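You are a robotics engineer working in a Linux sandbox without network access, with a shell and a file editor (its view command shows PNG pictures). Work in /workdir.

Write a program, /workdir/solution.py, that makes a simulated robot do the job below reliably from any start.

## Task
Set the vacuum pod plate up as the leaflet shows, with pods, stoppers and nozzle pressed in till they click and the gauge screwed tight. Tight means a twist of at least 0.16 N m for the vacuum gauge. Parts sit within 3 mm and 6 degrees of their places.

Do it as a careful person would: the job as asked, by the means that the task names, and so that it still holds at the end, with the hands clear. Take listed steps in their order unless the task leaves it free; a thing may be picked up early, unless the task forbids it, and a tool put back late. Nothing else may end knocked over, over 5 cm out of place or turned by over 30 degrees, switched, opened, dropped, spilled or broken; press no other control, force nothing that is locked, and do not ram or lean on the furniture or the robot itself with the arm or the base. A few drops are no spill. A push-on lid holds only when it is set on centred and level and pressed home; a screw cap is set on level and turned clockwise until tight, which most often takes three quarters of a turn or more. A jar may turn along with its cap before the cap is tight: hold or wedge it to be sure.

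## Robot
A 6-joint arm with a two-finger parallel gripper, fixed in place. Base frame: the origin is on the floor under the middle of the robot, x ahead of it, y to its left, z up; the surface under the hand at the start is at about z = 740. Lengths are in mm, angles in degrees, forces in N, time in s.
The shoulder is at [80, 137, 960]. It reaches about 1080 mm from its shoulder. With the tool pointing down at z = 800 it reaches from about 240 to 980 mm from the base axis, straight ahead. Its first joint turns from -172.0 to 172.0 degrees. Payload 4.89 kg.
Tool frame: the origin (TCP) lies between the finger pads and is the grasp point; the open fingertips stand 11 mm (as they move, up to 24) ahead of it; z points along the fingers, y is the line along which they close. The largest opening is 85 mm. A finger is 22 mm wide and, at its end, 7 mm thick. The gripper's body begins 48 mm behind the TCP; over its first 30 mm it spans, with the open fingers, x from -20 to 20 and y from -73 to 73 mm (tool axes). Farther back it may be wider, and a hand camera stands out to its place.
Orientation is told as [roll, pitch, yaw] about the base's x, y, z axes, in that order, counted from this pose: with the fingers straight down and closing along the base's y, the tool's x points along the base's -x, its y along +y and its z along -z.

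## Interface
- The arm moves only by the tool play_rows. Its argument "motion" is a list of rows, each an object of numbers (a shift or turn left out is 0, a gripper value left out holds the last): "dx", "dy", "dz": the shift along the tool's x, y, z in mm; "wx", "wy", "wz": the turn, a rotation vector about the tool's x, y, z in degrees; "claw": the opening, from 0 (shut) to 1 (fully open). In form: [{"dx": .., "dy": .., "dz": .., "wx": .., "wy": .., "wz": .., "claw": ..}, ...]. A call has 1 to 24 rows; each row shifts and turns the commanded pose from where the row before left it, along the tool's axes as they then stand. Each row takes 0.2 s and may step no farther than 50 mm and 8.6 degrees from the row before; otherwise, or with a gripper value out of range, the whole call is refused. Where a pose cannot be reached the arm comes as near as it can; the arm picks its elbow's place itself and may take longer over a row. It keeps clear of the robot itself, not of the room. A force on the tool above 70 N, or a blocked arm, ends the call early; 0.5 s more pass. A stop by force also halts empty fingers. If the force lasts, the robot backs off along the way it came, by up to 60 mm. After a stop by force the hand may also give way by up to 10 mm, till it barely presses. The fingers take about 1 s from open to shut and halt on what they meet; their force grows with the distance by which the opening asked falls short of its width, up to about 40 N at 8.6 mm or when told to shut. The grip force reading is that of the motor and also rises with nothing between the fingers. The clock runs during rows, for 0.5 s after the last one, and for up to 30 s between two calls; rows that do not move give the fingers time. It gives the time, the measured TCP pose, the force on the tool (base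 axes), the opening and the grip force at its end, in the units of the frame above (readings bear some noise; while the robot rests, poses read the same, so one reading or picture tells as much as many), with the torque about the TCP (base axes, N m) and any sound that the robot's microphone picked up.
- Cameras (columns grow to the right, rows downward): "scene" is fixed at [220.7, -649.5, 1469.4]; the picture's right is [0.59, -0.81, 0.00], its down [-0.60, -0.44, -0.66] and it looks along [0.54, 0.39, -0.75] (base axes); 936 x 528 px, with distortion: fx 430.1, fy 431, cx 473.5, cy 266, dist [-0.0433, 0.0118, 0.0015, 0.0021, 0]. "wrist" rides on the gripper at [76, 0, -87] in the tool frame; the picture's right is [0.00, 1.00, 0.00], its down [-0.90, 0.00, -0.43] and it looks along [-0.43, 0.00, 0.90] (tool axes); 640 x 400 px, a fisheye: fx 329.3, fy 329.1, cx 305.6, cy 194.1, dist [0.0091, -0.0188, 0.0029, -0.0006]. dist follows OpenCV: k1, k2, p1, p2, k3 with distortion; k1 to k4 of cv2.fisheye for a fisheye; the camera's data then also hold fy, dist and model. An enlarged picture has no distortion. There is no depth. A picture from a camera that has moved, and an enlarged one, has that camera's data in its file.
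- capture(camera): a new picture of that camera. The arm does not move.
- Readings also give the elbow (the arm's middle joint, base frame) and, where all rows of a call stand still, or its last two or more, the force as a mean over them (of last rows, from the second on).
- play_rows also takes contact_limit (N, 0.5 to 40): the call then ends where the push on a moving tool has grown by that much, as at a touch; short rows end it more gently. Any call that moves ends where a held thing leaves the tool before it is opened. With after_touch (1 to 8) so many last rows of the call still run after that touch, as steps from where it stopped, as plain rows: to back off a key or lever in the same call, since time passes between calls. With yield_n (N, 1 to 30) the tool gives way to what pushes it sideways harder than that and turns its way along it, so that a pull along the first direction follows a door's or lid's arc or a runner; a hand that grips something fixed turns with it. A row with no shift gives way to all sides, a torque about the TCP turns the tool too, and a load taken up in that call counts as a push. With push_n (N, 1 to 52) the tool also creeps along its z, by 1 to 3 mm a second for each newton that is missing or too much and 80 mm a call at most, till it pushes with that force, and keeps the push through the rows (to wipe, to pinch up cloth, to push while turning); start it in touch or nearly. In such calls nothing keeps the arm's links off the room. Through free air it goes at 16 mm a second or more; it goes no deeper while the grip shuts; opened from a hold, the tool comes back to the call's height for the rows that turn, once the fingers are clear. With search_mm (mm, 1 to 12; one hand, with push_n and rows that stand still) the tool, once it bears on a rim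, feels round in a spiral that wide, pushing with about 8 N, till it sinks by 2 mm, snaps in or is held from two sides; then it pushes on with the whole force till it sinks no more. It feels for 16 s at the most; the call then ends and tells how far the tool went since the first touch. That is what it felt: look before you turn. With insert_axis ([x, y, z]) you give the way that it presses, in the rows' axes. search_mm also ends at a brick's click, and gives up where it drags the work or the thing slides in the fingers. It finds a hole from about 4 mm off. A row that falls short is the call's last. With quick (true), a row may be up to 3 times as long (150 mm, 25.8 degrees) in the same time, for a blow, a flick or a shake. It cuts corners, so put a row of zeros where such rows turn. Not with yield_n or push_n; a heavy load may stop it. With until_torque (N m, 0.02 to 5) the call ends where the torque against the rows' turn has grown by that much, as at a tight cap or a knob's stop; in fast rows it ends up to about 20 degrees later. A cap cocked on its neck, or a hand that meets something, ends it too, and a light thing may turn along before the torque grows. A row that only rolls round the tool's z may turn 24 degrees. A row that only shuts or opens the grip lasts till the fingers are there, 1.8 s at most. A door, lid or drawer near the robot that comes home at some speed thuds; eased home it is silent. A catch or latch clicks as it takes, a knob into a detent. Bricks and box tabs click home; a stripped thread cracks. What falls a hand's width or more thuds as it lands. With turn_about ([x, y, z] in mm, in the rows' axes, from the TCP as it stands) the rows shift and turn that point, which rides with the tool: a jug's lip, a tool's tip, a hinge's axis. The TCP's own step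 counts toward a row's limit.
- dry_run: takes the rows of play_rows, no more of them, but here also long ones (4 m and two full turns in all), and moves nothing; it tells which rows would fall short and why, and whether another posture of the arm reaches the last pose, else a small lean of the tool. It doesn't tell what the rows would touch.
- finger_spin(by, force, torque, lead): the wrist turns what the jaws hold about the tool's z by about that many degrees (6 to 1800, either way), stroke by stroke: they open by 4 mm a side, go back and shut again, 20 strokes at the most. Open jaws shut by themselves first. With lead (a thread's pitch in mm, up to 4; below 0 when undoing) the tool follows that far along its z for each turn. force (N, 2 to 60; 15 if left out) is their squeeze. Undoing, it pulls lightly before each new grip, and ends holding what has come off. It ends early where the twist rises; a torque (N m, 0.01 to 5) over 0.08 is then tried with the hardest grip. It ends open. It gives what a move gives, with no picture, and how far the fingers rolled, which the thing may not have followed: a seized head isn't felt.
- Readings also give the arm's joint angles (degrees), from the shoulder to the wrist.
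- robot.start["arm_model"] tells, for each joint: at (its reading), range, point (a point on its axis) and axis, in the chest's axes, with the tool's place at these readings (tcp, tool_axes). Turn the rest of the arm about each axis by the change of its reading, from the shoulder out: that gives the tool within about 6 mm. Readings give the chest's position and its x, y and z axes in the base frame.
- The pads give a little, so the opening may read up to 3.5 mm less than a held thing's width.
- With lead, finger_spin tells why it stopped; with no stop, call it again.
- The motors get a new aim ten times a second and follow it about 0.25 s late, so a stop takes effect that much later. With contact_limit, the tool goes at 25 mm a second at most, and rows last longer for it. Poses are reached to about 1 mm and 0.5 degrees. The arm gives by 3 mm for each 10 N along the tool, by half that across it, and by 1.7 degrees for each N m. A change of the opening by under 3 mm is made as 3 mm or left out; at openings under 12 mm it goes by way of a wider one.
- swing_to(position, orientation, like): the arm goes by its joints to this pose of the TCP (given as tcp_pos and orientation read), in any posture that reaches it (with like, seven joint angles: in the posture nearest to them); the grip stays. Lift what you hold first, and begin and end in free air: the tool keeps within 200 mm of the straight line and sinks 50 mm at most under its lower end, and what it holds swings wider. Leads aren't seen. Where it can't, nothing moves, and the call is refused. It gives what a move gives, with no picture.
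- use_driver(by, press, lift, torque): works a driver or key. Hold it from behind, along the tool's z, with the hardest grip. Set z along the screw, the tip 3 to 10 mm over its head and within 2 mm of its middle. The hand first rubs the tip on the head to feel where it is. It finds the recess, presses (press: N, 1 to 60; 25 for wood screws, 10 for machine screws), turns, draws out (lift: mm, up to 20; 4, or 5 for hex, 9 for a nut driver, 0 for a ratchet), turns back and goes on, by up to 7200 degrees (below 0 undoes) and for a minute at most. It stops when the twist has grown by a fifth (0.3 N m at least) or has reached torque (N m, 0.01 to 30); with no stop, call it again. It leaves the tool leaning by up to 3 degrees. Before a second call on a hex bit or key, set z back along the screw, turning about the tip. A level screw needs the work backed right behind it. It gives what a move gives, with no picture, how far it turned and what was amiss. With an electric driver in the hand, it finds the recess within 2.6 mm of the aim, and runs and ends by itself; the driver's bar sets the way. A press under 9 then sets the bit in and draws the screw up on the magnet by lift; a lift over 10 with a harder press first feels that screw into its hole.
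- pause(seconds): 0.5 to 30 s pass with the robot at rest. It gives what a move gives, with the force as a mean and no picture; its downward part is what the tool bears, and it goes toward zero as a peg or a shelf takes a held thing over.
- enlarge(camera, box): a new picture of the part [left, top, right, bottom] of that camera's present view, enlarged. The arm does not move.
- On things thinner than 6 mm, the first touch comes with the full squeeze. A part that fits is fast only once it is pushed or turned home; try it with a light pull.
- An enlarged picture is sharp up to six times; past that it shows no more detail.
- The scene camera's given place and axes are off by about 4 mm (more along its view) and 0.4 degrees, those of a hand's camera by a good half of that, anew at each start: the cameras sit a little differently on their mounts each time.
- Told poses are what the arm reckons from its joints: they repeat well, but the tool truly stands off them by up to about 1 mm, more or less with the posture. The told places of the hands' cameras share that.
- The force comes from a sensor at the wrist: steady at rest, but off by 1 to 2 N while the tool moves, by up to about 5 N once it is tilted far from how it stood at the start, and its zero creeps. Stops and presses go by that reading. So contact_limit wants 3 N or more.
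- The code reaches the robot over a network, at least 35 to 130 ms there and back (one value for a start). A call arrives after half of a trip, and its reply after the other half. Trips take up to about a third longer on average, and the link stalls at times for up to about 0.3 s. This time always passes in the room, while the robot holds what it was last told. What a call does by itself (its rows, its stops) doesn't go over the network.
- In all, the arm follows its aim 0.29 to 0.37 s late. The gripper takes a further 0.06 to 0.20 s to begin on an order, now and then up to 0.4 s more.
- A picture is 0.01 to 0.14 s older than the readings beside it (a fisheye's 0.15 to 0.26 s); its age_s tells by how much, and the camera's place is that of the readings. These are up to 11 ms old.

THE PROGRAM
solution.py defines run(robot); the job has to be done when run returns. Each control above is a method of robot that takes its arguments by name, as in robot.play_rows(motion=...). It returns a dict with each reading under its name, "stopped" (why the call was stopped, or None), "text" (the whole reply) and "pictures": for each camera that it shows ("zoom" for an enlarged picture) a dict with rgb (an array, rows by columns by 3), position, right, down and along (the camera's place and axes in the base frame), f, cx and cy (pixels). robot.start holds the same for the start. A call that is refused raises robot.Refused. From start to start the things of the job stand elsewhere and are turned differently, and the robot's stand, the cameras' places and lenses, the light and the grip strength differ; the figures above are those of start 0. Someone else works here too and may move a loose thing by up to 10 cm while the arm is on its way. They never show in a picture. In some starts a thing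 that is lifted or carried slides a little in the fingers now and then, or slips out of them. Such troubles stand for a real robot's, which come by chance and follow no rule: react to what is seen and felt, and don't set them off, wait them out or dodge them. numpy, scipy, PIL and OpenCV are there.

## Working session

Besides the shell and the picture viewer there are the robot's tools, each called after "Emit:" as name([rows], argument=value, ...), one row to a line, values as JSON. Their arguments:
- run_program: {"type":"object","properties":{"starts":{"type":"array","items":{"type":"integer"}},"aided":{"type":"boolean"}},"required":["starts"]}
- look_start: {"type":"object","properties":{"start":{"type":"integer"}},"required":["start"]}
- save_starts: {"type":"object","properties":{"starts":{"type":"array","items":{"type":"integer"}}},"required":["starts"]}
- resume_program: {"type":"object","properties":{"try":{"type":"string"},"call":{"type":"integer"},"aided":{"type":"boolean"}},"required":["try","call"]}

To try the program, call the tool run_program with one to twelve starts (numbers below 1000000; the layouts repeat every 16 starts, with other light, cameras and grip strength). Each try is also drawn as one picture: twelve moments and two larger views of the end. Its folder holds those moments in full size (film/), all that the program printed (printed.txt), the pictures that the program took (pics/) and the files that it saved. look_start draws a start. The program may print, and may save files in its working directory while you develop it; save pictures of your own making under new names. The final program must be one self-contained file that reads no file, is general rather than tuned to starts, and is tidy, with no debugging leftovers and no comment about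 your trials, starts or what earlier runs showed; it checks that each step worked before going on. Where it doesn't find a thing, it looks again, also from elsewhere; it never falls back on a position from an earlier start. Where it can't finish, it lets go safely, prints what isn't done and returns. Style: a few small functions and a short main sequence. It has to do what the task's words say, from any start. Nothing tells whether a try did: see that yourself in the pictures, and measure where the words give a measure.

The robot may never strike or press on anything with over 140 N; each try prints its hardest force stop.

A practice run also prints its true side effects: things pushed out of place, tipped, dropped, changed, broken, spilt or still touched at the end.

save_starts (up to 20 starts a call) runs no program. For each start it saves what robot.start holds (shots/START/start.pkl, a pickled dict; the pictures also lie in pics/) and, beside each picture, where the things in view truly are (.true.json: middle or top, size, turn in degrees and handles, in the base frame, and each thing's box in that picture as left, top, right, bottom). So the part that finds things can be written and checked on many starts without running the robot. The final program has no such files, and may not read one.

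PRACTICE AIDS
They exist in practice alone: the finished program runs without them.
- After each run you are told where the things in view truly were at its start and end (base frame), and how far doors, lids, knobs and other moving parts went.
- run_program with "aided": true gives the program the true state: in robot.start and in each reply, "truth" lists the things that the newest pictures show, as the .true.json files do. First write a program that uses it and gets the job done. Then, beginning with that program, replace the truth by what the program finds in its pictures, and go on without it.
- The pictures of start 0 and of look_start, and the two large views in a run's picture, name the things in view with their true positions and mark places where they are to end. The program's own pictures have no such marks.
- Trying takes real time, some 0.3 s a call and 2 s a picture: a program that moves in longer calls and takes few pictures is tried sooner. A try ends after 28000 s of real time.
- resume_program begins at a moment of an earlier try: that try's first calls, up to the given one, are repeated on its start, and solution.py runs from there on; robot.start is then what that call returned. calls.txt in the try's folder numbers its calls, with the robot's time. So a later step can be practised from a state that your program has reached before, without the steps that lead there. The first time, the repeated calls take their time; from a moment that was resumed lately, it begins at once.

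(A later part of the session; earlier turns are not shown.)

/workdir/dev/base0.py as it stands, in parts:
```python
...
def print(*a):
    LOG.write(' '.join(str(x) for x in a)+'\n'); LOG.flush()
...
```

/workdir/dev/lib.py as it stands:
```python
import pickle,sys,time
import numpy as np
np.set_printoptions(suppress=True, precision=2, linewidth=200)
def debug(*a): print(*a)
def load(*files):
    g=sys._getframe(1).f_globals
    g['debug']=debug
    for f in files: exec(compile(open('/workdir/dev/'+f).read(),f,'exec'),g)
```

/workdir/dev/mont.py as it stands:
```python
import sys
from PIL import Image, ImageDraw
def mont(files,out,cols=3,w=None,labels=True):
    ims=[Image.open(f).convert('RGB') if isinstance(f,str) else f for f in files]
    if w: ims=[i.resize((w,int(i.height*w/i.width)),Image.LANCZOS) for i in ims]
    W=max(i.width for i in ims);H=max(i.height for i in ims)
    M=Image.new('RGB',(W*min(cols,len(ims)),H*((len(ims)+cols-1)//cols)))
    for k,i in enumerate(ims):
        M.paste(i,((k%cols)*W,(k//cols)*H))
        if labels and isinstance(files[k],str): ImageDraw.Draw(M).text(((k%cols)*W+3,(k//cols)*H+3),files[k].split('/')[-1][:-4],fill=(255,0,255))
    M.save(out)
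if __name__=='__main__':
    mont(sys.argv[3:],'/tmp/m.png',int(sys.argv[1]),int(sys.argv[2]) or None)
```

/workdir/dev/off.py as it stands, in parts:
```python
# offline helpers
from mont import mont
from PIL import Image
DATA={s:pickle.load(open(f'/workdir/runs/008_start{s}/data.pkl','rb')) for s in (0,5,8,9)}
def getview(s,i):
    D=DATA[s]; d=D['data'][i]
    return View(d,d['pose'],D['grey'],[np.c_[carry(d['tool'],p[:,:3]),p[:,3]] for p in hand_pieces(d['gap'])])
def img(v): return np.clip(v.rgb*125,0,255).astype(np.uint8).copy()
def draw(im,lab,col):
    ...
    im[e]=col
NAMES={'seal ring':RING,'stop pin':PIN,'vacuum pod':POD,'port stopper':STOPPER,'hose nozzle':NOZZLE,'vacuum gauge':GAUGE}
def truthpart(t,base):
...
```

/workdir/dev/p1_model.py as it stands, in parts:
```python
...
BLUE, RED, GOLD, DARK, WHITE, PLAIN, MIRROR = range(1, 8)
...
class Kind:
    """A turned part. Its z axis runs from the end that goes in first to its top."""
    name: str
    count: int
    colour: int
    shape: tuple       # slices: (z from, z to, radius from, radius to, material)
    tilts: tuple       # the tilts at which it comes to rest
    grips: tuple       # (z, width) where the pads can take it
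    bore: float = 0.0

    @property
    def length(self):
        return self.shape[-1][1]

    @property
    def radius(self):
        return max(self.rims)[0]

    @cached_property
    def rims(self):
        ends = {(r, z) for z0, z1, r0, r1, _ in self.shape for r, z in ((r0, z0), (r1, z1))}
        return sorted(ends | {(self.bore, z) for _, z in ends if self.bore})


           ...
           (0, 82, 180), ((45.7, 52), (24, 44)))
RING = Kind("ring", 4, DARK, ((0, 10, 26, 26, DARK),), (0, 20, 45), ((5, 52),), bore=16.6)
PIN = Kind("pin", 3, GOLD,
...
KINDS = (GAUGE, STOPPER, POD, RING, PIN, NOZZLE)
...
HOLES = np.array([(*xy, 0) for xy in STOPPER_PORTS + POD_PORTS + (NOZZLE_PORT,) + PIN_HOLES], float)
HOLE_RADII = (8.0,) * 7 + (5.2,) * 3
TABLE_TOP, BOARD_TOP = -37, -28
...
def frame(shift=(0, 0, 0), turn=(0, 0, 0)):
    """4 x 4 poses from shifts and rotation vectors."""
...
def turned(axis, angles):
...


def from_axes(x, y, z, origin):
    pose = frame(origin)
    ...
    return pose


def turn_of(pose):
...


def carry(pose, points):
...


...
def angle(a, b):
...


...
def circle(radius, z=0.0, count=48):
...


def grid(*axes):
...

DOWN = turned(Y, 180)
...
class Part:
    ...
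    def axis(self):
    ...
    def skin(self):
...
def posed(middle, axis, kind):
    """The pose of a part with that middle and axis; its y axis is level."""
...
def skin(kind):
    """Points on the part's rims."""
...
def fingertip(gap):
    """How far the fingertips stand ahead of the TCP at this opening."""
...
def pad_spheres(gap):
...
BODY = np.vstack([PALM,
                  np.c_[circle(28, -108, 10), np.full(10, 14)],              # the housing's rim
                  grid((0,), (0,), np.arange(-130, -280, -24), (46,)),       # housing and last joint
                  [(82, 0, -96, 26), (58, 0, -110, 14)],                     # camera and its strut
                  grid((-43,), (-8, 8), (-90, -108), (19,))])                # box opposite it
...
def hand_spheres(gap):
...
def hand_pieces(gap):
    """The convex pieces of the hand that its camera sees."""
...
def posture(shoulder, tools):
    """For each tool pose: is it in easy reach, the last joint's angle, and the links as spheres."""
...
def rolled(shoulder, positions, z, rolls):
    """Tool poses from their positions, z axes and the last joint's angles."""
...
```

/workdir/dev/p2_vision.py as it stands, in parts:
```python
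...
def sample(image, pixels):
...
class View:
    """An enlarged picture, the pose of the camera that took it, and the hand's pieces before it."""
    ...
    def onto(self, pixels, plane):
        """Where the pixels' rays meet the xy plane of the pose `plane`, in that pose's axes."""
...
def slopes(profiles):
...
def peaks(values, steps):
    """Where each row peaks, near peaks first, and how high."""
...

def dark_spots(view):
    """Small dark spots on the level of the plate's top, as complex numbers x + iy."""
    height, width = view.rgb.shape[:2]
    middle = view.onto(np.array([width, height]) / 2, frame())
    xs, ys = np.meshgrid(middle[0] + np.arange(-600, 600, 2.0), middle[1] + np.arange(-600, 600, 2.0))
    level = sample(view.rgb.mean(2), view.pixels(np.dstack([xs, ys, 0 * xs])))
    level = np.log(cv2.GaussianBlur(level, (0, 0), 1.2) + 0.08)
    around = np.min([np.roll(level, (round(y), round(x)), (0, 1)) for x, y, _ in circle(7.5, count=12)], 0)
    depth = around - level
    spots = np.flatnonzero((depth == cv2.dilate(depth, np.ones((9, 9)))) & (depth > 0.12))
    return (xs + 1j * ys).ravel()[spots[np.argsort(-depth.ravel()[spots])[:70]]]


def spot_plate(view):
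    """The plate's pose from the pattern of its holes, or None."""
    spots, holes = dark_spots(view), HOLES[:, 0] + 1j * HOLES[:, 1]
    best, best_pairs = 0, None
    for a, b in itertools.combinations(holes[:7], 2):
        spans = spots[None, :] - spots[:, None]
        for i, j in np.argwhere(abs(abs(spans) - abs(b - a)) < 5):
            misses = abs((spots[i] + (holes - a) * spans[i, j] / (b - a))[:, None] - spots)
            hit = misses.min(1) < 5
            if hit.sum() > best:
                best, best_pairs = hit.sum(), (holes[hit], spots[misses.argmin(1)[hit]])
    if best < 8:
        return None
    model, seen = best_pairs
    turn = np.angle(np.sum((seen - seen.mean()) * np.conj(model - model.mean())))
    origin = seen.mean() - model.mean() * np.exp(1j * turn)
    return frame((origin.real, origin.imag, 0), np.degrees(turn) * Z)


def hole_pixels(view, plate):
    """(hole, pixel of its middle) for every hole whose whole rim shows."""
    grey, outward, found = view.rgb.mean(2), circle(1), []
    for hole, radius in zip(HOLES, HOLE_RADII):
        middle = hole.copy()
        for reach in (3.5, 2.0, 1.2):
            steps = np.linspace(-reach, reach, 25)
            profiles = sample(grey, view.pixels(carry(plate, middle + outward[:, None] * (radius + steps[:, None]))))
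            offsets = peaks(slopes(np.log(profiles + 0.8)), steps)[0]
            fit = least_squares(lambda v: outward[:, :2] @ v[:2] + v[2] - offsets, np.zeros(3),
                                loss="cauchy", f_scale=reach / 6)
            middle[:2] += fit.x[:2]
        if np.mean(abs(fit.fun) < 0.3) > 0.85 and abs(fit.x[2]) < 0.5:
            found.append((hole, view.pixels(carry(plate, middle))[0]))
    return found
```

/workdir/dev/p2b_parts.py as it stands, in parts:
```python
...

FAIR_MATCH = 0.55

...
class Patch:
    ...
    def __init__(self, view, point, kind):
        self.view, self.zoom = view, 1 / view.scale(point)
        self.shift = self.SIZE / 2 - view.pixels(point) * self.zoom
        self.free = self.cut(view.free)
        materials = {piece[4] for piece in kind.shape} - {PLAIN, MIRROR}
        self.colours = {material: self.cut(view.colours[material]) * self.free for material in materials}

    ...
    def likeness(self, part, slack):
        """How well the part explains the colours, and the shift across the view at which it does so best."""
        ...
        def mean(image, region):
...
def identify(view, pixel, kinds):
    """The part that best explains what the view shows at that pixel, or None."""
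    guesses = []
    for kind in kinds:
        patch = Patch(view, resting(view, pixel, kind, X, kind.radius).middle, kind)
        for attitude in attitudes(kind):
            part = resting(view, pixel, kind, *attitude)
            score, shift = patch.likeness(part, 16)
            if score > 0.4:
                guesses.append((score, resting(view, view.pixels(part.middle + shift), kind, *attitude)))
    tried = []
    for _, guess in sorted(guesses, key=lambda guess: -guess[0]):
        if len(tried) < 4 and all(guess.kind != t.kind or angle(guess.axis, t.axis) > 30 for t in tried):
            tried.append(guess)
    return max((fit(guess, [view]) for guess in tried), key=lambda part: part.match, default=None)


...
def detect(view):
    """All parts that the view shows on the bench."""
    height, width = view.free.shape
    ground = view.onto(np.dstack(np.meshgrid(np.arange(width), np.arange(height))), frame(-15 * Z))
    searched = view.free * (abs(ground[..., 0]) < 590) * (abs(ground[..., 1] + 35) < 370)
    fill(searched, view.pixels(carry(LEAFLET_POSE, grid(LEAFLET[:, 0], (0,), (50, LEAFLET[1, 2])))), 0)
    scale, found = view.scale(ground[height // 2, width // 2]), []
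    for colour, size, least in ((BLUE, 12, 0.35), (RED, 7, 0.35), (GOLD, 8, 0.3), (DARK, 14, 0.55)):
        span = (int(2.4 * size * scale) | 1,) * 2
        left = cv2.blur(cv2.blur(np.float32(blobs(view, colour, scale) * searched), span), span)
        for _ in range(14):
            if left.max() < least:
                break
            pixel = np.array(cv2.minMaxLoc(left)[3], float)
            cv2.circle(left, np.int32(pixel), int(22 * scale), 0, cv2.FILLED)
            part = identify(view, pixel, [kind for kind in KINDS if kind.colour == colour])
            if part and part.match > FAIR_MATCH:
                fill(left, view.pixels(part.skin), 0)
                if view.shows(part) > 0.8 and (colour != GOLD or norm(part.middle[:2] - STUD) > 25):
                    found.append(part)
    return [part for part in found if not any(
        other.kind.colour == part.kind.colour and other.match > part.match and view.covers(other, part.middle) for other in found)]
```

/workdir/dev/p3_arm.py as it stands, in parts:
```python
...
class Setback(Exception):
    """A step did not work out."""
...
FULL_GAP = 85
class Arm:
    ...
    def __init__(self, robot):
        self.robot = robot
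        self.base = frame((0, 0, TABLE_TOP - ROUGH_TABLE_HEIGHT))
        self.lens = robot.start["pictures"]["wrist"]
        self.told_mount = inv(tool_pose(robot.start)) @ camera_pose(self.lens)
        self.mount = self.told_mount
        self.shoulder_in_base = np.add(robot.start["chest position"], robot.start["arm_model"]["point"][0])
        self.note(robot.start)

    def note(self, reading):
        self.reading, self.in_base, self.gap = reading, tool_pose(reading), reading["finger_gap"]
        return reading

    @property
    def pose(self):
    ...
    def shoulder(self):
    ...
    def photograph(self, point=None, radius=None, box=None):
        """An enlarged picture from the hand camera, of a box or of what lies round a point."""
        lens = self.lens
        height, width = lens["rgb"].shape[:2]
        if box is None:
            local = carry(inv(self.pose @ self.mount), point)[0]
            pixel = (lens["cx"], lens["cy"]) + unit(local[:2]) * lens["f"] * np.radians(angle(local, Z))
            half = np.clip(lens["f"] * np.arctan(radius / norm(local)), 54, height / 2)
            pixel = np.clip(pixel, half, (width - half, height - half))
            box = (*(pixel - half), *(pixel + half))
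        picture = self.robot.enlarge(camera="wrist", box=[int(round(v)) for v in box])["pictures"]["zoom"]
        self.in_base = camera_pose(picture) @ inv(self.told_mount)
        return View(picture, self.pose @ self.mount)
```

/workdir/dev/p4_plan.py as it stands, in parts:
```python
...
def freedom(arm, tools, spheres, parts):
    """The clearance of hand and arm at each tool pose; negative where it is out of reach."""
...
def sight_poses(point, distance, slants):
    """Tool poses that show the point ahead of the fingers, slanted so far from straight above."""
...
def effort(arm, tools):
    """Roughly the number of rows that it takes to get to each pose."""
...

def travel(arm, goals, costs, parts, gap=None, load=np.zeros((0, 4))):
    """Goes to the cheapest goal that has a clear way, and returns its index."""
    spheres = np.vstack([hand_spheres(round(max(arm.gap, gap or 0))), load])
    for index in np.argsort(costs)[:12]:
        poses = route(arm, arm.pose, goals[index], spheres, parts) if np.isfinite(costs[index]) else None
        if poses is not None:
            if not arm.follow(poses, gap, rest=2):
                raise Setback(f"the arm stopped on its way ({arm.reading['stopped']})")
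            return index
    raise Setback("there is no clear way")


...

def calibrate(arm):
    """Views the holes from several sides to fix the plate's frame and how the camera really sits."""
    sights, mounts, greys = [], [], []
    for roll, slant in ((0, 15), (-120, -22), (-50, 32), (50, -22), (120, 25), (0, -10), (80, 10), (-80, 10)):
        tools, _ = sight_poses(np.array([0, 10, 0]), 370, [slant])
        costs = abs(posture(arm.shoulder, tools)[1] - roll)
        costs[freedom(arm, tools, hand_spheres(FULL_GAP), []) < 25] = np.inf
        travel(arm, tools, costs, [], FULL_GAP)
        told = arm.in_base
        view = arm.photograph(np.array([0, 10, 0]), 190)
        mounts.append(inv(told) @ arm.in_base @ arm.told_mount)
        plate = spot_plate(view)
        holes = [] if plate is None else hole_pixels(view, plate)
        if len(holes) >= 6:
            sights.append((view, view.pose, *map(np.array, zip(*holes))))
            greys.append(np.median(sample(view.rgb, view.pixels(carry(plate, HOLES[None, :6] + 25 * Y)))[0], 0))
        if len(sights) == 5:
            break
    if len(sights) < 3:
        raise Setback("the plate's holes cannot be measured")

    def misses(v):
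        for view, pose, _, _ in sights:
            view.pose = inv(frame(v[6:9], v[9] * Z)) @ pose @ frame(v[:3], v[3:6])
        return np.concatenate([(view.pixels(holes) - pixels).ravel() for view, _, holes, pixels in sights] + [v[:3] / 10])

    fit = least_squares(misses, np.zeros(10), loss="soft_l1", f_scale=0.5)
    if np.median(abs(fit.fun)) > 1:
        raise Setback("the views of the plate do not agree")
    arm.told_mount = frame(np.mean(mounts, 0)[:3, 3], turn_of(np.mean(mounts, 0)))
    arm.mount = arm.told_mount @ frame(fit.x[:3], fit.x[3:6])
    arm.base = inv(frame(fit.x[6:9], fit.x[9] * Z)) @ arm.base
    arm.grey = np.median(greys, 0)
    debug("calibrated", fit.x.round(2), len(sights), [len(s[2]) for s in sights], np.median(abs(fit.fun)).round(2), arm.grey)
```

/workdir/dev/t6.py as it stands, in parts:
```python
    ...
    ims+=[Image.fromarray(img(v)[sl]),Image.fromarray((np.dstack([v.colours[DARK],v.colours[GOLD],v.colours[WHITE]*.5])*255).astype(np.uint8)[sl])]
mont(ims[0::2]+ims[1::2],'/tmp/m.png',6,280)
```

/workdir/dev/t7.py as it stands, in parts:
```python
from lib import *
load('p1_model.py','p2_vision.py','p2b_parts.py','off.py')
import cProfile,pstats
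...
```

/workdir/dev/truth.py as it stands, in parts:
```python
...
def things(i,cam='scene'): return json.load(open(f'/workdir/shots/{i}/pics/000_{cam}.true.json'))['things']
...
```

```bash
cd /workdir/dev; python3 - <<'EOF'
s=open('p2b_parts.py').read()
s=s.replace("FAIR_MATCH = 0.55","FAIR_MATCH = 0.6")
s=s.replace("patch.likeness(part, 16)","patch.likeness(part, 18)").replace("int(22 * scale), 0, cv2.FILLED","int(19 * scale), 0, cv2.FILLED")
s=s.replace("[kind for kind in KINDS if kind.colour == colour]","[kind for kind in KINDS if colour in kind.materials]")
s=s.replace("        materials = {piece[4] for piece in kind.shape} - {PLAIN, MIRROR}\n","").replace("for material in materials}","for material in kind.materials}")
s=s.replace("(colour != GOLD or norm","(part.kind.colour != GOLD or norm")
open('p2b_parts.py','w').write(s)

s=open('p1_model.py').read()
s=s.replace('''    @cached_property
    def rims(self):''','''    @property
    def materials(self):
        return {piece[4] for piece in self.shape} - {PLAIN, MIRROR}

    @cached_property
    def rims(self):''')
s=s.replace("((5, 52),), bore=16.6)","((5, 44),), bore=16.6)")
open('p1_model.py','w').write(s)

s=open('p2_vision.py').read()
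a=s.index("def hole_pixels")
s=s[:a]+'''def hole_pixels(view, slack):
    """The holes whose whole rims show within `slack` of their places, and the pixels of their middles."""
    grey, outward, spots, found = view.rgb.mean(2), circle(1), dark_spots(view), []
    for hole, radius in zip(HOLES, HOLE_RADII):
        near = spots[abs(spots - complex(*hole[:2])) < slack]
        if not len(near):
            continue
        middle = np.array([near[0].real, near[0].imag, 0])
        for reach in (3.5, 2.0, 1.2):
            steps = np.linspace(-reach, reach, 25)
            profiles = sample(grey, view.pixels(middle + outward[:, None] * (radius + steps[:, None])))
            offsets = peaks(slopes(np.log(profiles + 0.8)), steps)[0]
            rim = least_squares(lambda v: outward[:, :2] @ v[:2] + v[2] - offsets, np.zeros(3),
                                loss="cauchy", f_scale=reach / 6)
            middle[:2] += rim.x[:2]
        if np.mean(abs(rim.fun) < 0.3) > 0.85 and abs(rim.x[2]) < 0.5:
            found.append((*hole, *view.pixels(middle)))
    return np.hsplit(np.reshape(found, (-1, 5)), [3])
'''
s=s.replace('''    height, width = view.rgb.shape[:2]
    middle = view.onto(np.array([width, height]) / 2, frame())
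    xs, ys = np.meshgrid(middle[0] + np.arange(-600, 600, 2.0), middle[1] + np.arange(-600, 600, 2.0))''','''    xs, ys = np.meshgrid(middle[0] + np.arange(-reach, reach, 2.0), middle[1] + np.arange(-reach, reach, 2.0))''')
s=s.replace("def dark_spots(view):","def dark_spots(view, middle=(0, 0), reach=190):")
s=s.replace('''    spots, holes = dark_spots(view), HOLES''','''    middle = view.onto(np.array(view.rgb.shape[1::-1]) / 2, frame())
    spots, holes = dark_spots(view, middle, 600), HOLES''')
open('p2_vision.py','w').write(s)

s=open('p3_arm.py').read()
s=s.replace('''        self.note(robot.start)
''','''        self.grey = 128.0       # the plate's colour in the hand camera
        self.held = None        # the part in the fingers, posed in the tool's frame
        self.heard = ""
        self.note(robot.start)
''')
s=s.replace('''        return reading

''','''        self.heard += str(reading.get("heard", ""))
        return reading

''',1)
s=s.replace('''        return View(picture, self.pose @ self.mount)''','''        hand = [np.c_[carry(self.pose, piece[:, :3]), piece[:, 3]] for piece in hand_pieces(self.gap)]
        return View(picture, self.pose @ self.mount, self.grey, hand)''')
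open('p3_arm.py','w').write(s)

s=open('p4_plan.py').read()
a=s.index("def calibrate")
s=s[:a]+'''def calibrate(arm):
    """Views the holes from several sides to fix the plate's frame and how the camera really sits."""
    sights, mounts, greys = [], [], []
    for x, roll, slant, distance in ((0, -120, -22, 340), (-90, -50, 30, 300), (90, 0, 10, 280), (-70, 50, -22, 300),
                                     (80, 120, 25, 320), (0, 0, -10, 350), (50, 80, 10, 350), (-50, -80, 10, 350)):
        tools, _ = sight_poses(np.array([x, 10, 0]), distance, [slant])
        costs = abs(posture(arm.shoulder, tools)[1] - roll)
        costs[freedom(arm, tools, hand_spheres(FULL_GAP), []) < 25] = np.inf
        travel(arm, tools, costs, [], FULL_GAP)
        told = arm.in_base
        view = arm.photograph(np.array([x, 10, 0]), 200)
        mounts.append(inv(told) @ arm.in_base @ arm.told_mount)
        holes, pixels = hole_pixels(view, 24)
        if len(holes) >= 5:
            sights.append((view, view.pose, holes, pixels))
            greys.append(np.median(sample(view.rgb, view.pixels(holes[None] - 18 * Y))[0], 0) * arm.grey)
        if len(sights) == 5:
            break
    if len(sights) < 3:
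        raise Setback("the plate's holes cannot be measured")

    def misses(v):
        for view, pose, _, _ in sights:
            view.pose = inv(frame(v[6:9], v[9] * Z)) @ pose @ frame(v[:3], v[3:6])
        return np.concatenate([(view.pixels(holes) - pixels).ravel() for view, _, holes, pixels in sights] + [v[:6] / 5])

    best = least_squares(misses, np.zeros(10), loss="soft_l1", f_scale=0.5)
    if np.median(abs(best.fun)) > 1:
        raise Setback("the views of the plate do not agree")
    arm.told_mount = frame(np.mean(mounts, 0)[:3, 3], turn_of(np.mean(mounts, 0)))
    arm.mount = arm.told_mount @ frame(best.x[:3], best.x[3:6])
    arm.base = inv(frame(best.x[6:9], best.x[9] * Z)) @ arm.base
    arm.grey = np.median(greys, 0)
    debug("calibrated", best.x.round(2), len(sights), [len(s[2]) for s in sights], np.median(abs(best.fun)).round(2), arm.grey)
'''
s=s.replace('''def travel(arm, goals, costs, parts, gap=None, load=np.zeros((0, 4))):
    """Goes to the cheapest goal that has a clear way, and returns its index."""
    spheres = np.vstack([hand_spheres(round(max(arm.gap, gap or 0))), load])
''','''def with_load(gap, held):
    """The hand and the part in it as spheres in the tool's frame."""
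    load = np.zeros((0, 3)) if held is None else held.skin
    return np.vstack([hand_spheres(round(gap)), np.c_[load, np.zeros(len(load))]])


def travel(arm, goals, costs, parts, gap=None):
    """Goes to the cheapest goal that has a clear way, and returns its index."""
    spheres = with_load(max(arm.gap, gap or 0), arm.held)
''')
open('p4_plan.py','w').write(s)
EOF
cat > p5_grasp.py <<'EOF'


# ---------------------------------------------------------------- choosing grasps

BACK_OFF = 55           # where a straight approach begins
UPRIGHT = 25            # tilts under this need no regrasp
CLEAR = 1.0             # the least room that the fingers need


@dataclass(frozen=True, eq=False)
class Grasp:
    """How a part sits in the hand: `held` is posed in the tool's frame, its y axis along the tool's."""
    held: Part
    width: float
    cost: float

    @property
    def slant(self):
        """The angle between the hand and the part's top."""
        return angle(self.held.axis, -Z)


def opening_for(part, width):
    return (2 * part.kind.radius if part.kind is RING else width) + 13


@lru_cache(None)
def grasps(kind):
    """All grasps in which the pads meet nothing of the part but the place to be gripped."""
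    found = []
    for index, (z, width) in enumerate(kind.grips):
        for slant, depth, aside in grid(np.arange(-170, 181, 10), (3.5, 5.5, 8), (-3, 0, 3)):
            held = Part(kind, frame((aside, 0, fingertip(width) - depth)) @ turned(Y, 180 + slant) @ frame(-z * Z))
            spheres = hand_spheres(width + 2)
            if kind is RING:
                fits = slant % 180 == aside == 0 and depth < 5
            else:
                fits = np.all(held.distance(spheres[:, :3]) - spheres[:, 3] > 0.7) and (slant % 180 or not aside)
            if fits:
                found.append(Grasp(held, width, 2 * index + (8 - depth) * 0.8 + abs(aside) * 0.4))
    return found


def poses_at_rest(kind, spots, tilt, headings):
    """The part's poses when it rests on the table at these spots, with either side of it up."""
    height = -carry(turned(Y, tilt), skin(kind) - kind.length / 2 * Z)[:, 2].min()
    x, y, heading, side = np.array([(*spot, h, s) for spot in spots for h in headings for s in (0, 180)], float).T
    return (frame(np.c_[x, y, np.full(len(x), TABLE_TOP + height)]) @ turned(Z, heading) @ turned(Y, tilt)
            @ turned(Z, side) @ frame(-kind.length / 2 * Z))


@lru_cache(None)
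def flattest_rest(grasp):
    """The smallest tilt at which the part can be set on the table in this grasp, and the room that the hand has."""
    kind, spheres = grasp.held.kind, hand_spheres(opening_for(grasp.held, grasp.width))
    spheres = np.vstack([spheres, pad_spheres(grasp.width)])
    for tilt in (0, 180) if kind is RING else kind.tilts:
        tools = poses_at_rest(kind, [(0, 0)], tilt, [0]) @ inv(grasp.held.pose)
        room = (carry(tools, spheres[:, :3])[..., 2] - spheres[:, 3]).min(1) - TABLE_TOP
        room = room[tools[:, 2, 2] < -0.5].max(initial=0)
        if room > CLEAR:
            return tilt, room
    return np.inf, 0


def approach_room(arm, tools, gap, width, others, target=None):
    """The room that the hand has at each tool pose, open and shut, and on the straight way there."""
    open_hand = hand_spheres(round(gap))
    room = freedom(arm, tools, np.vstack([open_hand, pad_spheres(width)]), others)
    for back in (0, 12, 28, BACK_OFF):
        fine = room > 0
        if fine.any():
            poses = tools[fine] @ frame(-back * Z)
            room[fine] = np.minimum(room[fine], freedom(arm, poses, open_hand, others + [target] * bool(target)) + 2 * (not back))
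    return room


def grasp_options(arm, part, others, wanted):
    """(cost, tool pose, grasp) for each clear way to take the part in one of the wanted grasps."""
    options, spins = [], posed(part.middle, part.axis, part.kind) @ turned(Z, np.arange(0, 360, 10))
    for grasp in wanted:
        tools = spins @ inv(grasp.held.pose)
        tools = tools[(tools[:, 2, 2] < -0.5) & (abs(tools[:, 2, 1]) < 0.45)]
        if len(tools):
            room = approach_room(arm, tools, opening_for(part, grasp.width), grasp.width, others, part)
            costs = (grasp.cost + 0.15 * effort(arm, tools) + 12 / np.maximum(room, 0.1) + 12 * abs(tools[:, 2, 1])
                     + 0.04 * angle(tools[:, :3, 2], -Z))
            options += [(cost, tool, grasp) for cost, tool in zip(costs[room > CLEAR], tools[room > CLEAR])]
    return options


def is_upright(part):
    return part.tilt < UPRIGHT or part.kind is RING and part.tilt > 180 - UPRIGHT


def seating_options(arm, part, others):
    """Ways to take the part from its top, as it has to be held to be fitted."""
    return grasp_options(arm, part, others, [grasp for grasp in grasps(part.kind) if grasp.slant < 1])


def righting_options(arm, part, others):
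    """Ways to take the part so that it can be set down as near to upright as may be."""
    by_tilt = {}
    for grasp in grasps(part.kind):
        if abs(grasp.slant - part.tilt) < 62:
            by_tilt.setdefault(flattest_rest(grasp)[0], []).append(grasp)
    for tilt in sorted(by_tilt.keys() - {np.inf}):
        options = grasp_options(arm, part, others, by_tilt[tilt])
        if options:
            return [(cost + 12 / flattest_rest(grasp)[1] + 0.04 * abs(grasp.slant - tilt), tool, grasp) for cost, tool, grasp in options]
    return []


def resting_options(arm, grasp, others):
    """Part poses on the free table for the held part, and what each costs."""
    kind, (tilt, _) = grasp.held.kind, flattest_rest(grasp)
    spots = grid(np.arange(-440, 441, 40), (-230, -265, -300), (TABLE_TOP,))
    crowding = np.min([part.distance(spots) for part in others] + [np.full(len(spots), 110)], 0)
    best = np.argsort(norm(spots - arm.pose[:3, 3], axis=1) - 8 * crowding + abs(spots[:, 0]))[:14]
    places = poses_at_rest(kind, spots[best, :2], tilt, np.arange(0, 360, 20))
    tools = places @ inv(grasp.held.pose)
    room = approach_room(arm, tools, opening_for(grasp.held, grasp.width), grasp.width, others)
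    costs = 0.2 * effort(arm, tools) + 12 / np.maximum(room, 0.1) + 300 / np.repeat(crowding[best] + 1, 36)
    next_grasp = turned(Y, -tilt / 2) @ frame(kind.length / 2 * Z) @ DOWN
    next_room = np.max([freedom(arm, places @ turned(Z, side) @ next_grasp @ turned(Z, roll) @ frame(-50 * Z), BODY, others)
                        for side in (0, 180) for roll in (0, 180)], 0)
    return places, np.where(room > CLEAR, costs + 30 - next_room, np.inf)
EOF
cat > t8.py <<'EOF'
from lib import *
load('p1_model.py','p2_vision.py','p2b_parts.py','p3_arm.py','p4_plan.py','p5_grasp.py','off.py')
import truth
class A: pass
def layout(i,rng):
    c,u,v=truth.frame(i); P=from_axes(u,v,Z,c+777*Z); base=inv(P)
    st=pickle.load(open(f'/workdir/shots/{i}/start.pkl','rb'))
    arm=A(); arm.shoulder=carry(base,np.add(st["chest position"], st["arm_model"]["point"][0]))[0]
    arm.pose=rolled(arm.shoulder,np.array([0,-100,150.]),-Z,0.); arm.gap=85; arm.held=None
    parts=[]
    for t in truth.things(i)+truth.things(i,'wrist'):
        if t['name'] in NAMES:
            t=dict(t)
            if t['name']!='seal ring': t['yaw']=rng.uniform(0,360)
            else: t['tilt']=0; t['centre']=list(t['centre'][:2])+[754]
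            p=truthpart(t,base)
            if all(norm(p.middle-q.middle)>4 for q in parts): parts.append(p)
    return arm,parts
if __name__=='__main__':
  for k in KINDS:
    G=grasps(k); print(k.name,len(G),sorted({(int(round(g.slant)),g.width,flattest_rest(g)[0]) for g in G if g.slant%20<11},key=lambda x:(x[1],x[0])))
  rng=np.random.default_rng(int(sys.argv[1]))
  for i in range(16):
    arm,parts=layout(i,rng); print(i,arm.shoulder.round())
    for k in KINDS:
      for p in [p for p in parts if p.kind is k]:
        others=[q for q in parts if q is not p]; t0=time.time()
        o=seating_options(arm,p,others) if is_upright(p) else []
        if not o:
            o=righting_options(arm,p,others)
            if o:
                c,tool,g=min(o,key=lambda x:x[0]); pl,cs=resting_options(arm,g,others)
                print('   %s'%k.name,p.middle.round(),'t%d a%d'%(p.tilt,np.degrees(np.arctan2(p.axis[1],p.axis[0]))),'->',flattest_rest(g)[0],'n',len(o),'cost %.1f'%c,'w',g.width,'slant %d'%g.slant,'tool tilt %d'%angle(tool[:3,2],-Z),'ytilt %d'%np.degrees(np.arcsin(tool[2,1])),'rest %.1f'%cs.min(),'%.1fs'%(time.time()-t0))
            else: print('   NONE',k.name,p.middle.round(),'t%d a%d'%(p.tilt,np.degrees(np.arctan2(p.axis[1],p.axis[0]))))
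        parts=others
EOF
python3 t8.py 0
```

```text
gauge 312 [(0, 47, 0), (10, 47, 0), (30, 47, 0), (40, 47, 0), (50, 47, 0), (60, 47, 53), (70, 47, 53), (80, 47, 53), (90, 47, 53), (100, 47, 53), (110, 47, 53), (110, 47, 91), (120, 47, 91), (130, 47, 91), (140, 47, 91), (150, 47, 91), (150, 47, inf), (150, 47, 180), (160, 47, inf), (160, 47, 180), (170, 47, inf), (170, 47, 180), (180, 47, 180)]
stopper 344 [(0, 20, 0), (10, 20, 0), (30, 20, 0), (40, 20, 0), (150, 20, 103), (160, 20, 103), (160, 20, inf), (0, 25, 0), (10, 25, 0), (30, 25, 0), (40, 25, 0), (50, 25, 0), (50, 25, 70), (60, 25, 70), (70, 25, 70), (80, 25, 70), (90, 25, 70), (90, 25, 103), (100, 25, 70), (100, 25, 103), (110, 25, 70), (110, 25, 103), (120, 25, 103), (120, 25, 70), (130, 25, inf), (130, 25, 180), (130, 25, 103), (140, 25, 180), (140, 25, 103), (150, 25, 103), (150, 25, 180), (160, 25, 180), (160, 25, 103), (170, 25, 180), (180, 25, 180)]
pod 503 [(60, 44, 82), (70, 44, 82), (80, 44, 82), (90, 44, 82), (100, 44, 82), (110, 44, 82), (120, 44, 82), (130, 44, 82), (140, 44, 180), (140, 44, 82), (150, 44, 180), (160, 44, 180), (170, 44, 180), (180, 44, 180), (0, 52, 0), (10, 52, 0), (30, 52, 0), (40, 52, 0), (50, 52, 0), (60, 52, 82), (70, 52, 82), (80, 52, 82), (90, 52, 82), (100, 52, 82), (110, 52, 82), (120, 52, 82), (130, 52, 82), (140, 52, inf), (140, 52, 180), (140, 52, 82), (150, 52, inf), (150, 52, 180), (160, 52, inf), (160, 52, 180), (170, 52, 180), (180, 52, 180)]
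ring 2 [(0, 44, 0), (180, 44, 180)]
pin 624 [(0, 16, 0), (10, 16, 0), (30, 16, 0), (40, 16, 0), (50, 16, 0), (60, 16, 90), (60, 16, inf), (70, 16, 90), (70, 16, inf), (80, 16, inf), (80, 16, 90), (90, 16, inf), (90, 16, 90), (100, 16, inf), (100, 16, 90), (110, 16, inf), (110, 16, 90), (120, 16, 90), (120, 16, inf), (120, 16, 180), (130, 16, 90), (130, 16, inf), (130, 16, 180), (140, 16, 180), (140, 16, 90), (150, 16, 180), (160, 16, 180), (170, 16, 180), (180, 16, 180)]
nozzle 312 [(0, 24, 0), (10, 24, 0), (30, 24, 0), (40, 24, 0), (50, 24, 0), (60, 24, inf), (60, 24, 91), (70, 24, inf), (70, 24, 91), (80, 24, 91), (90, 24, 91), (100, 24, 91), (110, 24, 91), (110, 24, inf), (120, 24, inf), (120, 24, 180), (120, 24, 91), (130, 24, 180), (130, 24, 91), (140, 24, 180), (140, 24, 91), (150, 24, 180), (150, 24, 91), (160, 24, 180), (170, 24, 180), (180, 24, 180)]
0 [ -60. -560.  183.]
   stopper [345.  51. -16.] t103 a-97 -> 70 n 99 cost 15.6 w 25 slant 90 tool tilt 12 ytilt 0 rest 9.2 1.2s
   pod [-487.   27.   -9.] t180 a-67 -> 82 n 471 cost 11.7 w 44 slant 140 tool tilt 39 ytilt 0 rest 6.8 1.3s
   pod [  -4. -187.  -13.] t82 a-31 -> 0 n 201 cost 8.0 w 52 slant 30 tool tilt 52 ytilt 0 rest 6.8 0.8s
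   pod [-313.  176.  -13.] t82 a-141 -> 0 n 19 cost 18.7 w 52 slant 50 tool tilt 36 ytilt -19 rest 5.2 0.5s
   nozzle [344.  22. -16.] t91 a-23 -> 0 n 30 cost 13.7 w 24 slant 39 tool tilt 50 ytilt 0 rest 8.1 0.2s
1 [ -60. -560.  183.]
   nozzle [504. 146. -25.] t91 a140 -> 0 n 3 cost 21.1 w 24 slant 50 tool tilt 42 ytilt 9 rest 6.0 0.2s
2 [ -10. -560.  183.]
   stopper [286. 191. -22.] t180 a86 -> 103 n 471 cost 15.0 w 25 slant 160 tool tilt 19 ytilt 0 rest 8.1 1.3s
   nozzle [231. -19. -16.] t91 a21 -> 0 n 22 cost 12.9 w 24 slant 39 tool tilt 51 ytilt 0 rest 8.2 0.2s
3 [-160. -660.  183.]
   pod [-432.  117.  -13.] t82 a37 -> 82 n 316 cost 8.0 w 44 slant 80 tool tilt 1 ytilt 0 rest 4.5 2.4s
   NONE nozzle [264.  64. -16.] t91 a153
4 [ -60. -560.  183.]
   stopper [334. 225. -24.] t103 a-15 -> 70 n 137 cost 13.5 w 25 slant 89 tool tilt 13 ytilt 0 rest 9.0 1.3s
   pod [-312.  178.  -13.] t82 a-6 -> 0 n 1 cost 27.2 w 52 slant 59 tool tilt 23 ytilt -9 rest 13.2 0.3s
   NONE nozzle [268.  63. -16.] t91 a-9
5 [-118. -678.  183.]
   stopper [ 126. -170.  -25.] t72 a-21 -> 0 n 13 cost 16.2 w 20 slant 30 tool tilt 42 ytilt 9 rest 5.4 0.8s
   pod [-485.   -5.   -9.] t180 a-39 -> 82 n 278 cost 12.0 w 44 slant 140 tool tilt 39 ytilt 0 rest 6.2 1.3s
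   pod [-425.  169.  -13.] t82 a-132 -> 0 n 82 cost 11.4 w 52 slant 50 tool tilt 33 ytilt 9 rest 5.2 0.8s
   nozzle [ 219. -111.  -16.] t91 a-20 -> 0 n 23 cost 13.3 w 24 slant 39 tool tilt 51 ytilt 0 rest 7.0 0.2s
6 [ -10. -660.  183.]
   stopper [483. 110. -25.] t70 a-161 -> 0 n 121 cost 12.0 w 20 slant 29 tool tilt 39 ytilt 0 rest 5.0 1.2s
   pod [-484.   23.   -9.] t180 a-65 -> 82 n 320 cost 11.7 w 44 slant 140 tool tilt 39 ytilt 0 rest 6.4 1.1s
   nozzle [249. 229. -25.] t91 a-146 -> 91 n 10 cost 14.7 w 24 slant 90 tool tilt 10 ytilt 9 rest 6.2 0.3s
7 [  40. -560.  183.]
   nozzle [193. 131. -16.] t91 a-8 -> 0 n 28 cost 14.2 w 24 slant 39 tool tilt 51 ytilt 0 rest 8.0 0.2s
8 [-160. -560.  183.]
   gauge [  65. -180.  -17.] t52 a142 -> 0 n 378 cost 7.6 w 47 slant 50 tool tilt 2 ytilt 0 rest 6.0 1.6s
   pod [-436.   53.  -13.] t82 a-90 -> 0 n 57 cost 12.9 w 52 slant 50 tool tilt 36 ytilt -19 rest 5.2 0.8s
   nozzle [345. -42. -16.] t91 a60 -> 91 n 287 cost 7.6 w 24 slant 89 tool tilt 0 ytilt 0 rest 5.6 0.7s
9 [ -60. -560.  183.]
   gauge [ 100. -188.  -14.] t91 a179 -> 0 n 50 cost 11.0 w 47 slant 50 tool tilt 41 ytilt 0 rest 6.1 0.7s
   pod [-494.  124.   -9.] t180 a-117 -> 82 n 299 cost 11.8 w 44 slant 140 tool tilt 39 ytilt 0 rest 6.8 1.1s
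   nozzle [264. 221. -25.] t91 a26 -> 91 n 71 cost 8.0 w 24 slant 89 tool tilt 0 ytilt 0 rest 5.6 0.4s
10 [ -60. -660.  183.]
   stopper [309. 169. -24.] t103 a-117 -> 70 n 73 cost 13.1 w 25 slant 70 tool tilt 32 ytilt 0 rest 6.1 0.8s
   pod [-395.  178.  -13.] t82 a-47 -> 0 n 40 cost 15.3 w 52 slant 49 tool tilt 33 ytilt -9 rest 6.5 0.6s
   nozzle [389. 205. -25.] t91 a114 -> 91 n 81 cost 14.2 w 24 slant 120 tool tilt 29 ytilt 0 rest 7.5 0.4s
11 [ -10. -560.  183.]
   stopper [432.  91. -25.] t69 a137 -> 0 n 85 cost 14.6 w 20 slant 30 tool tilt 38 ytilt 0 rest 7.1 1.1s
   pod [-492.    9.   -9.] t180 a-142 -> 82 n 341 cost 11.8 w 44 slant 140 tool tilt 39 ytilt 0 rest 6.6 1.1s
   pod [-261.  177.  -13.] t82 a-124 -> 0 n 28 cost 15.8 w 52 slant 50 tool tilt 36 ytilt -19 rest 5.3 0.6s
   nozzle [351.  65. -16.] t91 a117 -> 0 n 2 cost 20.7 w 24 slant 49 tool tilt 42 ytilt -9 rest 8.9 0.1s
12 [  40. -560.  183.]
   pod [-423.  171.  -13.] t82 a146 -> 82 n 825 cost 5.2 w 52 slant 80 tool tilt 1 ytilt 0 rest 4.3 2.6s
   pod [-543.   43.  -13.] t82 a0 -> 0 n 217 cost 9.2 w 52 slant 50 tool tilt 32 ytilt 0 rest 5.2 0.8s
   pod [-271.  178.  -13.] t82 a-92 -> 0 n 89 cost 8.1 w 52 slant 50 tool tilt 32 ytilt 0 rest 5.2 0.6s
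   nozzle [247.  48. -16.] t91 a-106 -> 0 n 22 cost 13.0 w 24 slant 50 tool tilt 41 ytilt 0 rest 6.3 0.2s
13 [-160. -610.  183.]
   stopper [358.  55. -16.] t70 a154 -> 0 n 7 cost 20.9 w 20 slant 29 tool tilt 42 ytilt 18 rest 5.1 0.8s
   pod [-309. -183.  -13.] t82 a33 -> 0 n 173 cost 8.2 w 52 slant 49 tool tilt 32 ytilt 0 rest 7.0 0.9s
   pod [-262.  178.  -13.] t82 a171 -> 0 n 26 cost 17.4 w 52 slant 49 tool tilt 33 ytilt 9 rest 7.0 0.6s
   nozzle [306. 239. -25.] t91 a-148 -> 91 n 39 cost 13.9 w 24 slant 80 tool tilt 14 ytilt 9 rest 6.2 0.3s
14 [-110. -610.  183.]
   NONE stopper [242. 224. -25.] t70 a45
   pod [-500.  108.   -9.] t180 a-88 -> 82 n 289 cost 11.8 w 44 slant 140 tool tilt 39 ytilt 0 rest 6.5 1.1s
   nozzle [379. -73. -16.] t91 a100 -> 0 n 24 cost 13.7 w 24 slant 39 tool tilt 51 ytilt 0 rest 7.6 0.2s
15 [-110. -610.  183.]
   pod [-491.  118.   -9.] t180 a58 -> 82 n 284 cost 11.8 w 44 slant 140 tool tilt 39 ytilt 0 rest 6.5 1.1s
   nozzle [286. 250. -25.] t91 a-159 -> 91 n 18 cost 14.4 w 24 slant 89 tool tilt 10 ytilt -9 rest 5.1 0.3s
```

```bash
cd /workdir/dev; cat > t9.py <<'EOF'
from lib import *
load('p1_model.py','p2_vision.py','p2b_parts.py','off.py')
def rectv(v,x0,x1,y0,y1,z,s=3):
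    xs,ys=np.meshgrid(np.arange(x0,x1,1/s),np.arange(y1,y0,-1/s))
    im=np.clip(sample(v.rgb,v.pixels(np.dstack([xs,ys,0*xs+z])))*125,0,255).astype(np.uint8); o=im.copy()
    for x in range(x0,x1,10):
        cv2.line(o,((x-x0)*s,0),((x-x0)*s,9999),(0,255,0),1)
        if x%20==0: cv2.putText(im,str(x),((x-x0)*s-12,10),0,.35,(255,0,255))
    for y in range(y0,y1,10):
        cv2.line(o,(0,(y1-y)*s),(9999,(y1-y)*s),(0,255,0),1)
        if y%20==0: cv2.putText(im,str(y),(0,(y1-y)*s+3),0,.35,(255,0,255))
    return Image.fromarray(cv2.addWeighted(im,.8,o,.2,0))
mont([rectv(getview(5,0),-420,-180,-100,170,-10),rectv(getview(5,11),180,420,-10,260,-10),rectv(getview(5,4),180,420,20,290,-37)],'/tmp/m.png',3)
EOF
python3 t9.py
```

```text
(no output)
```

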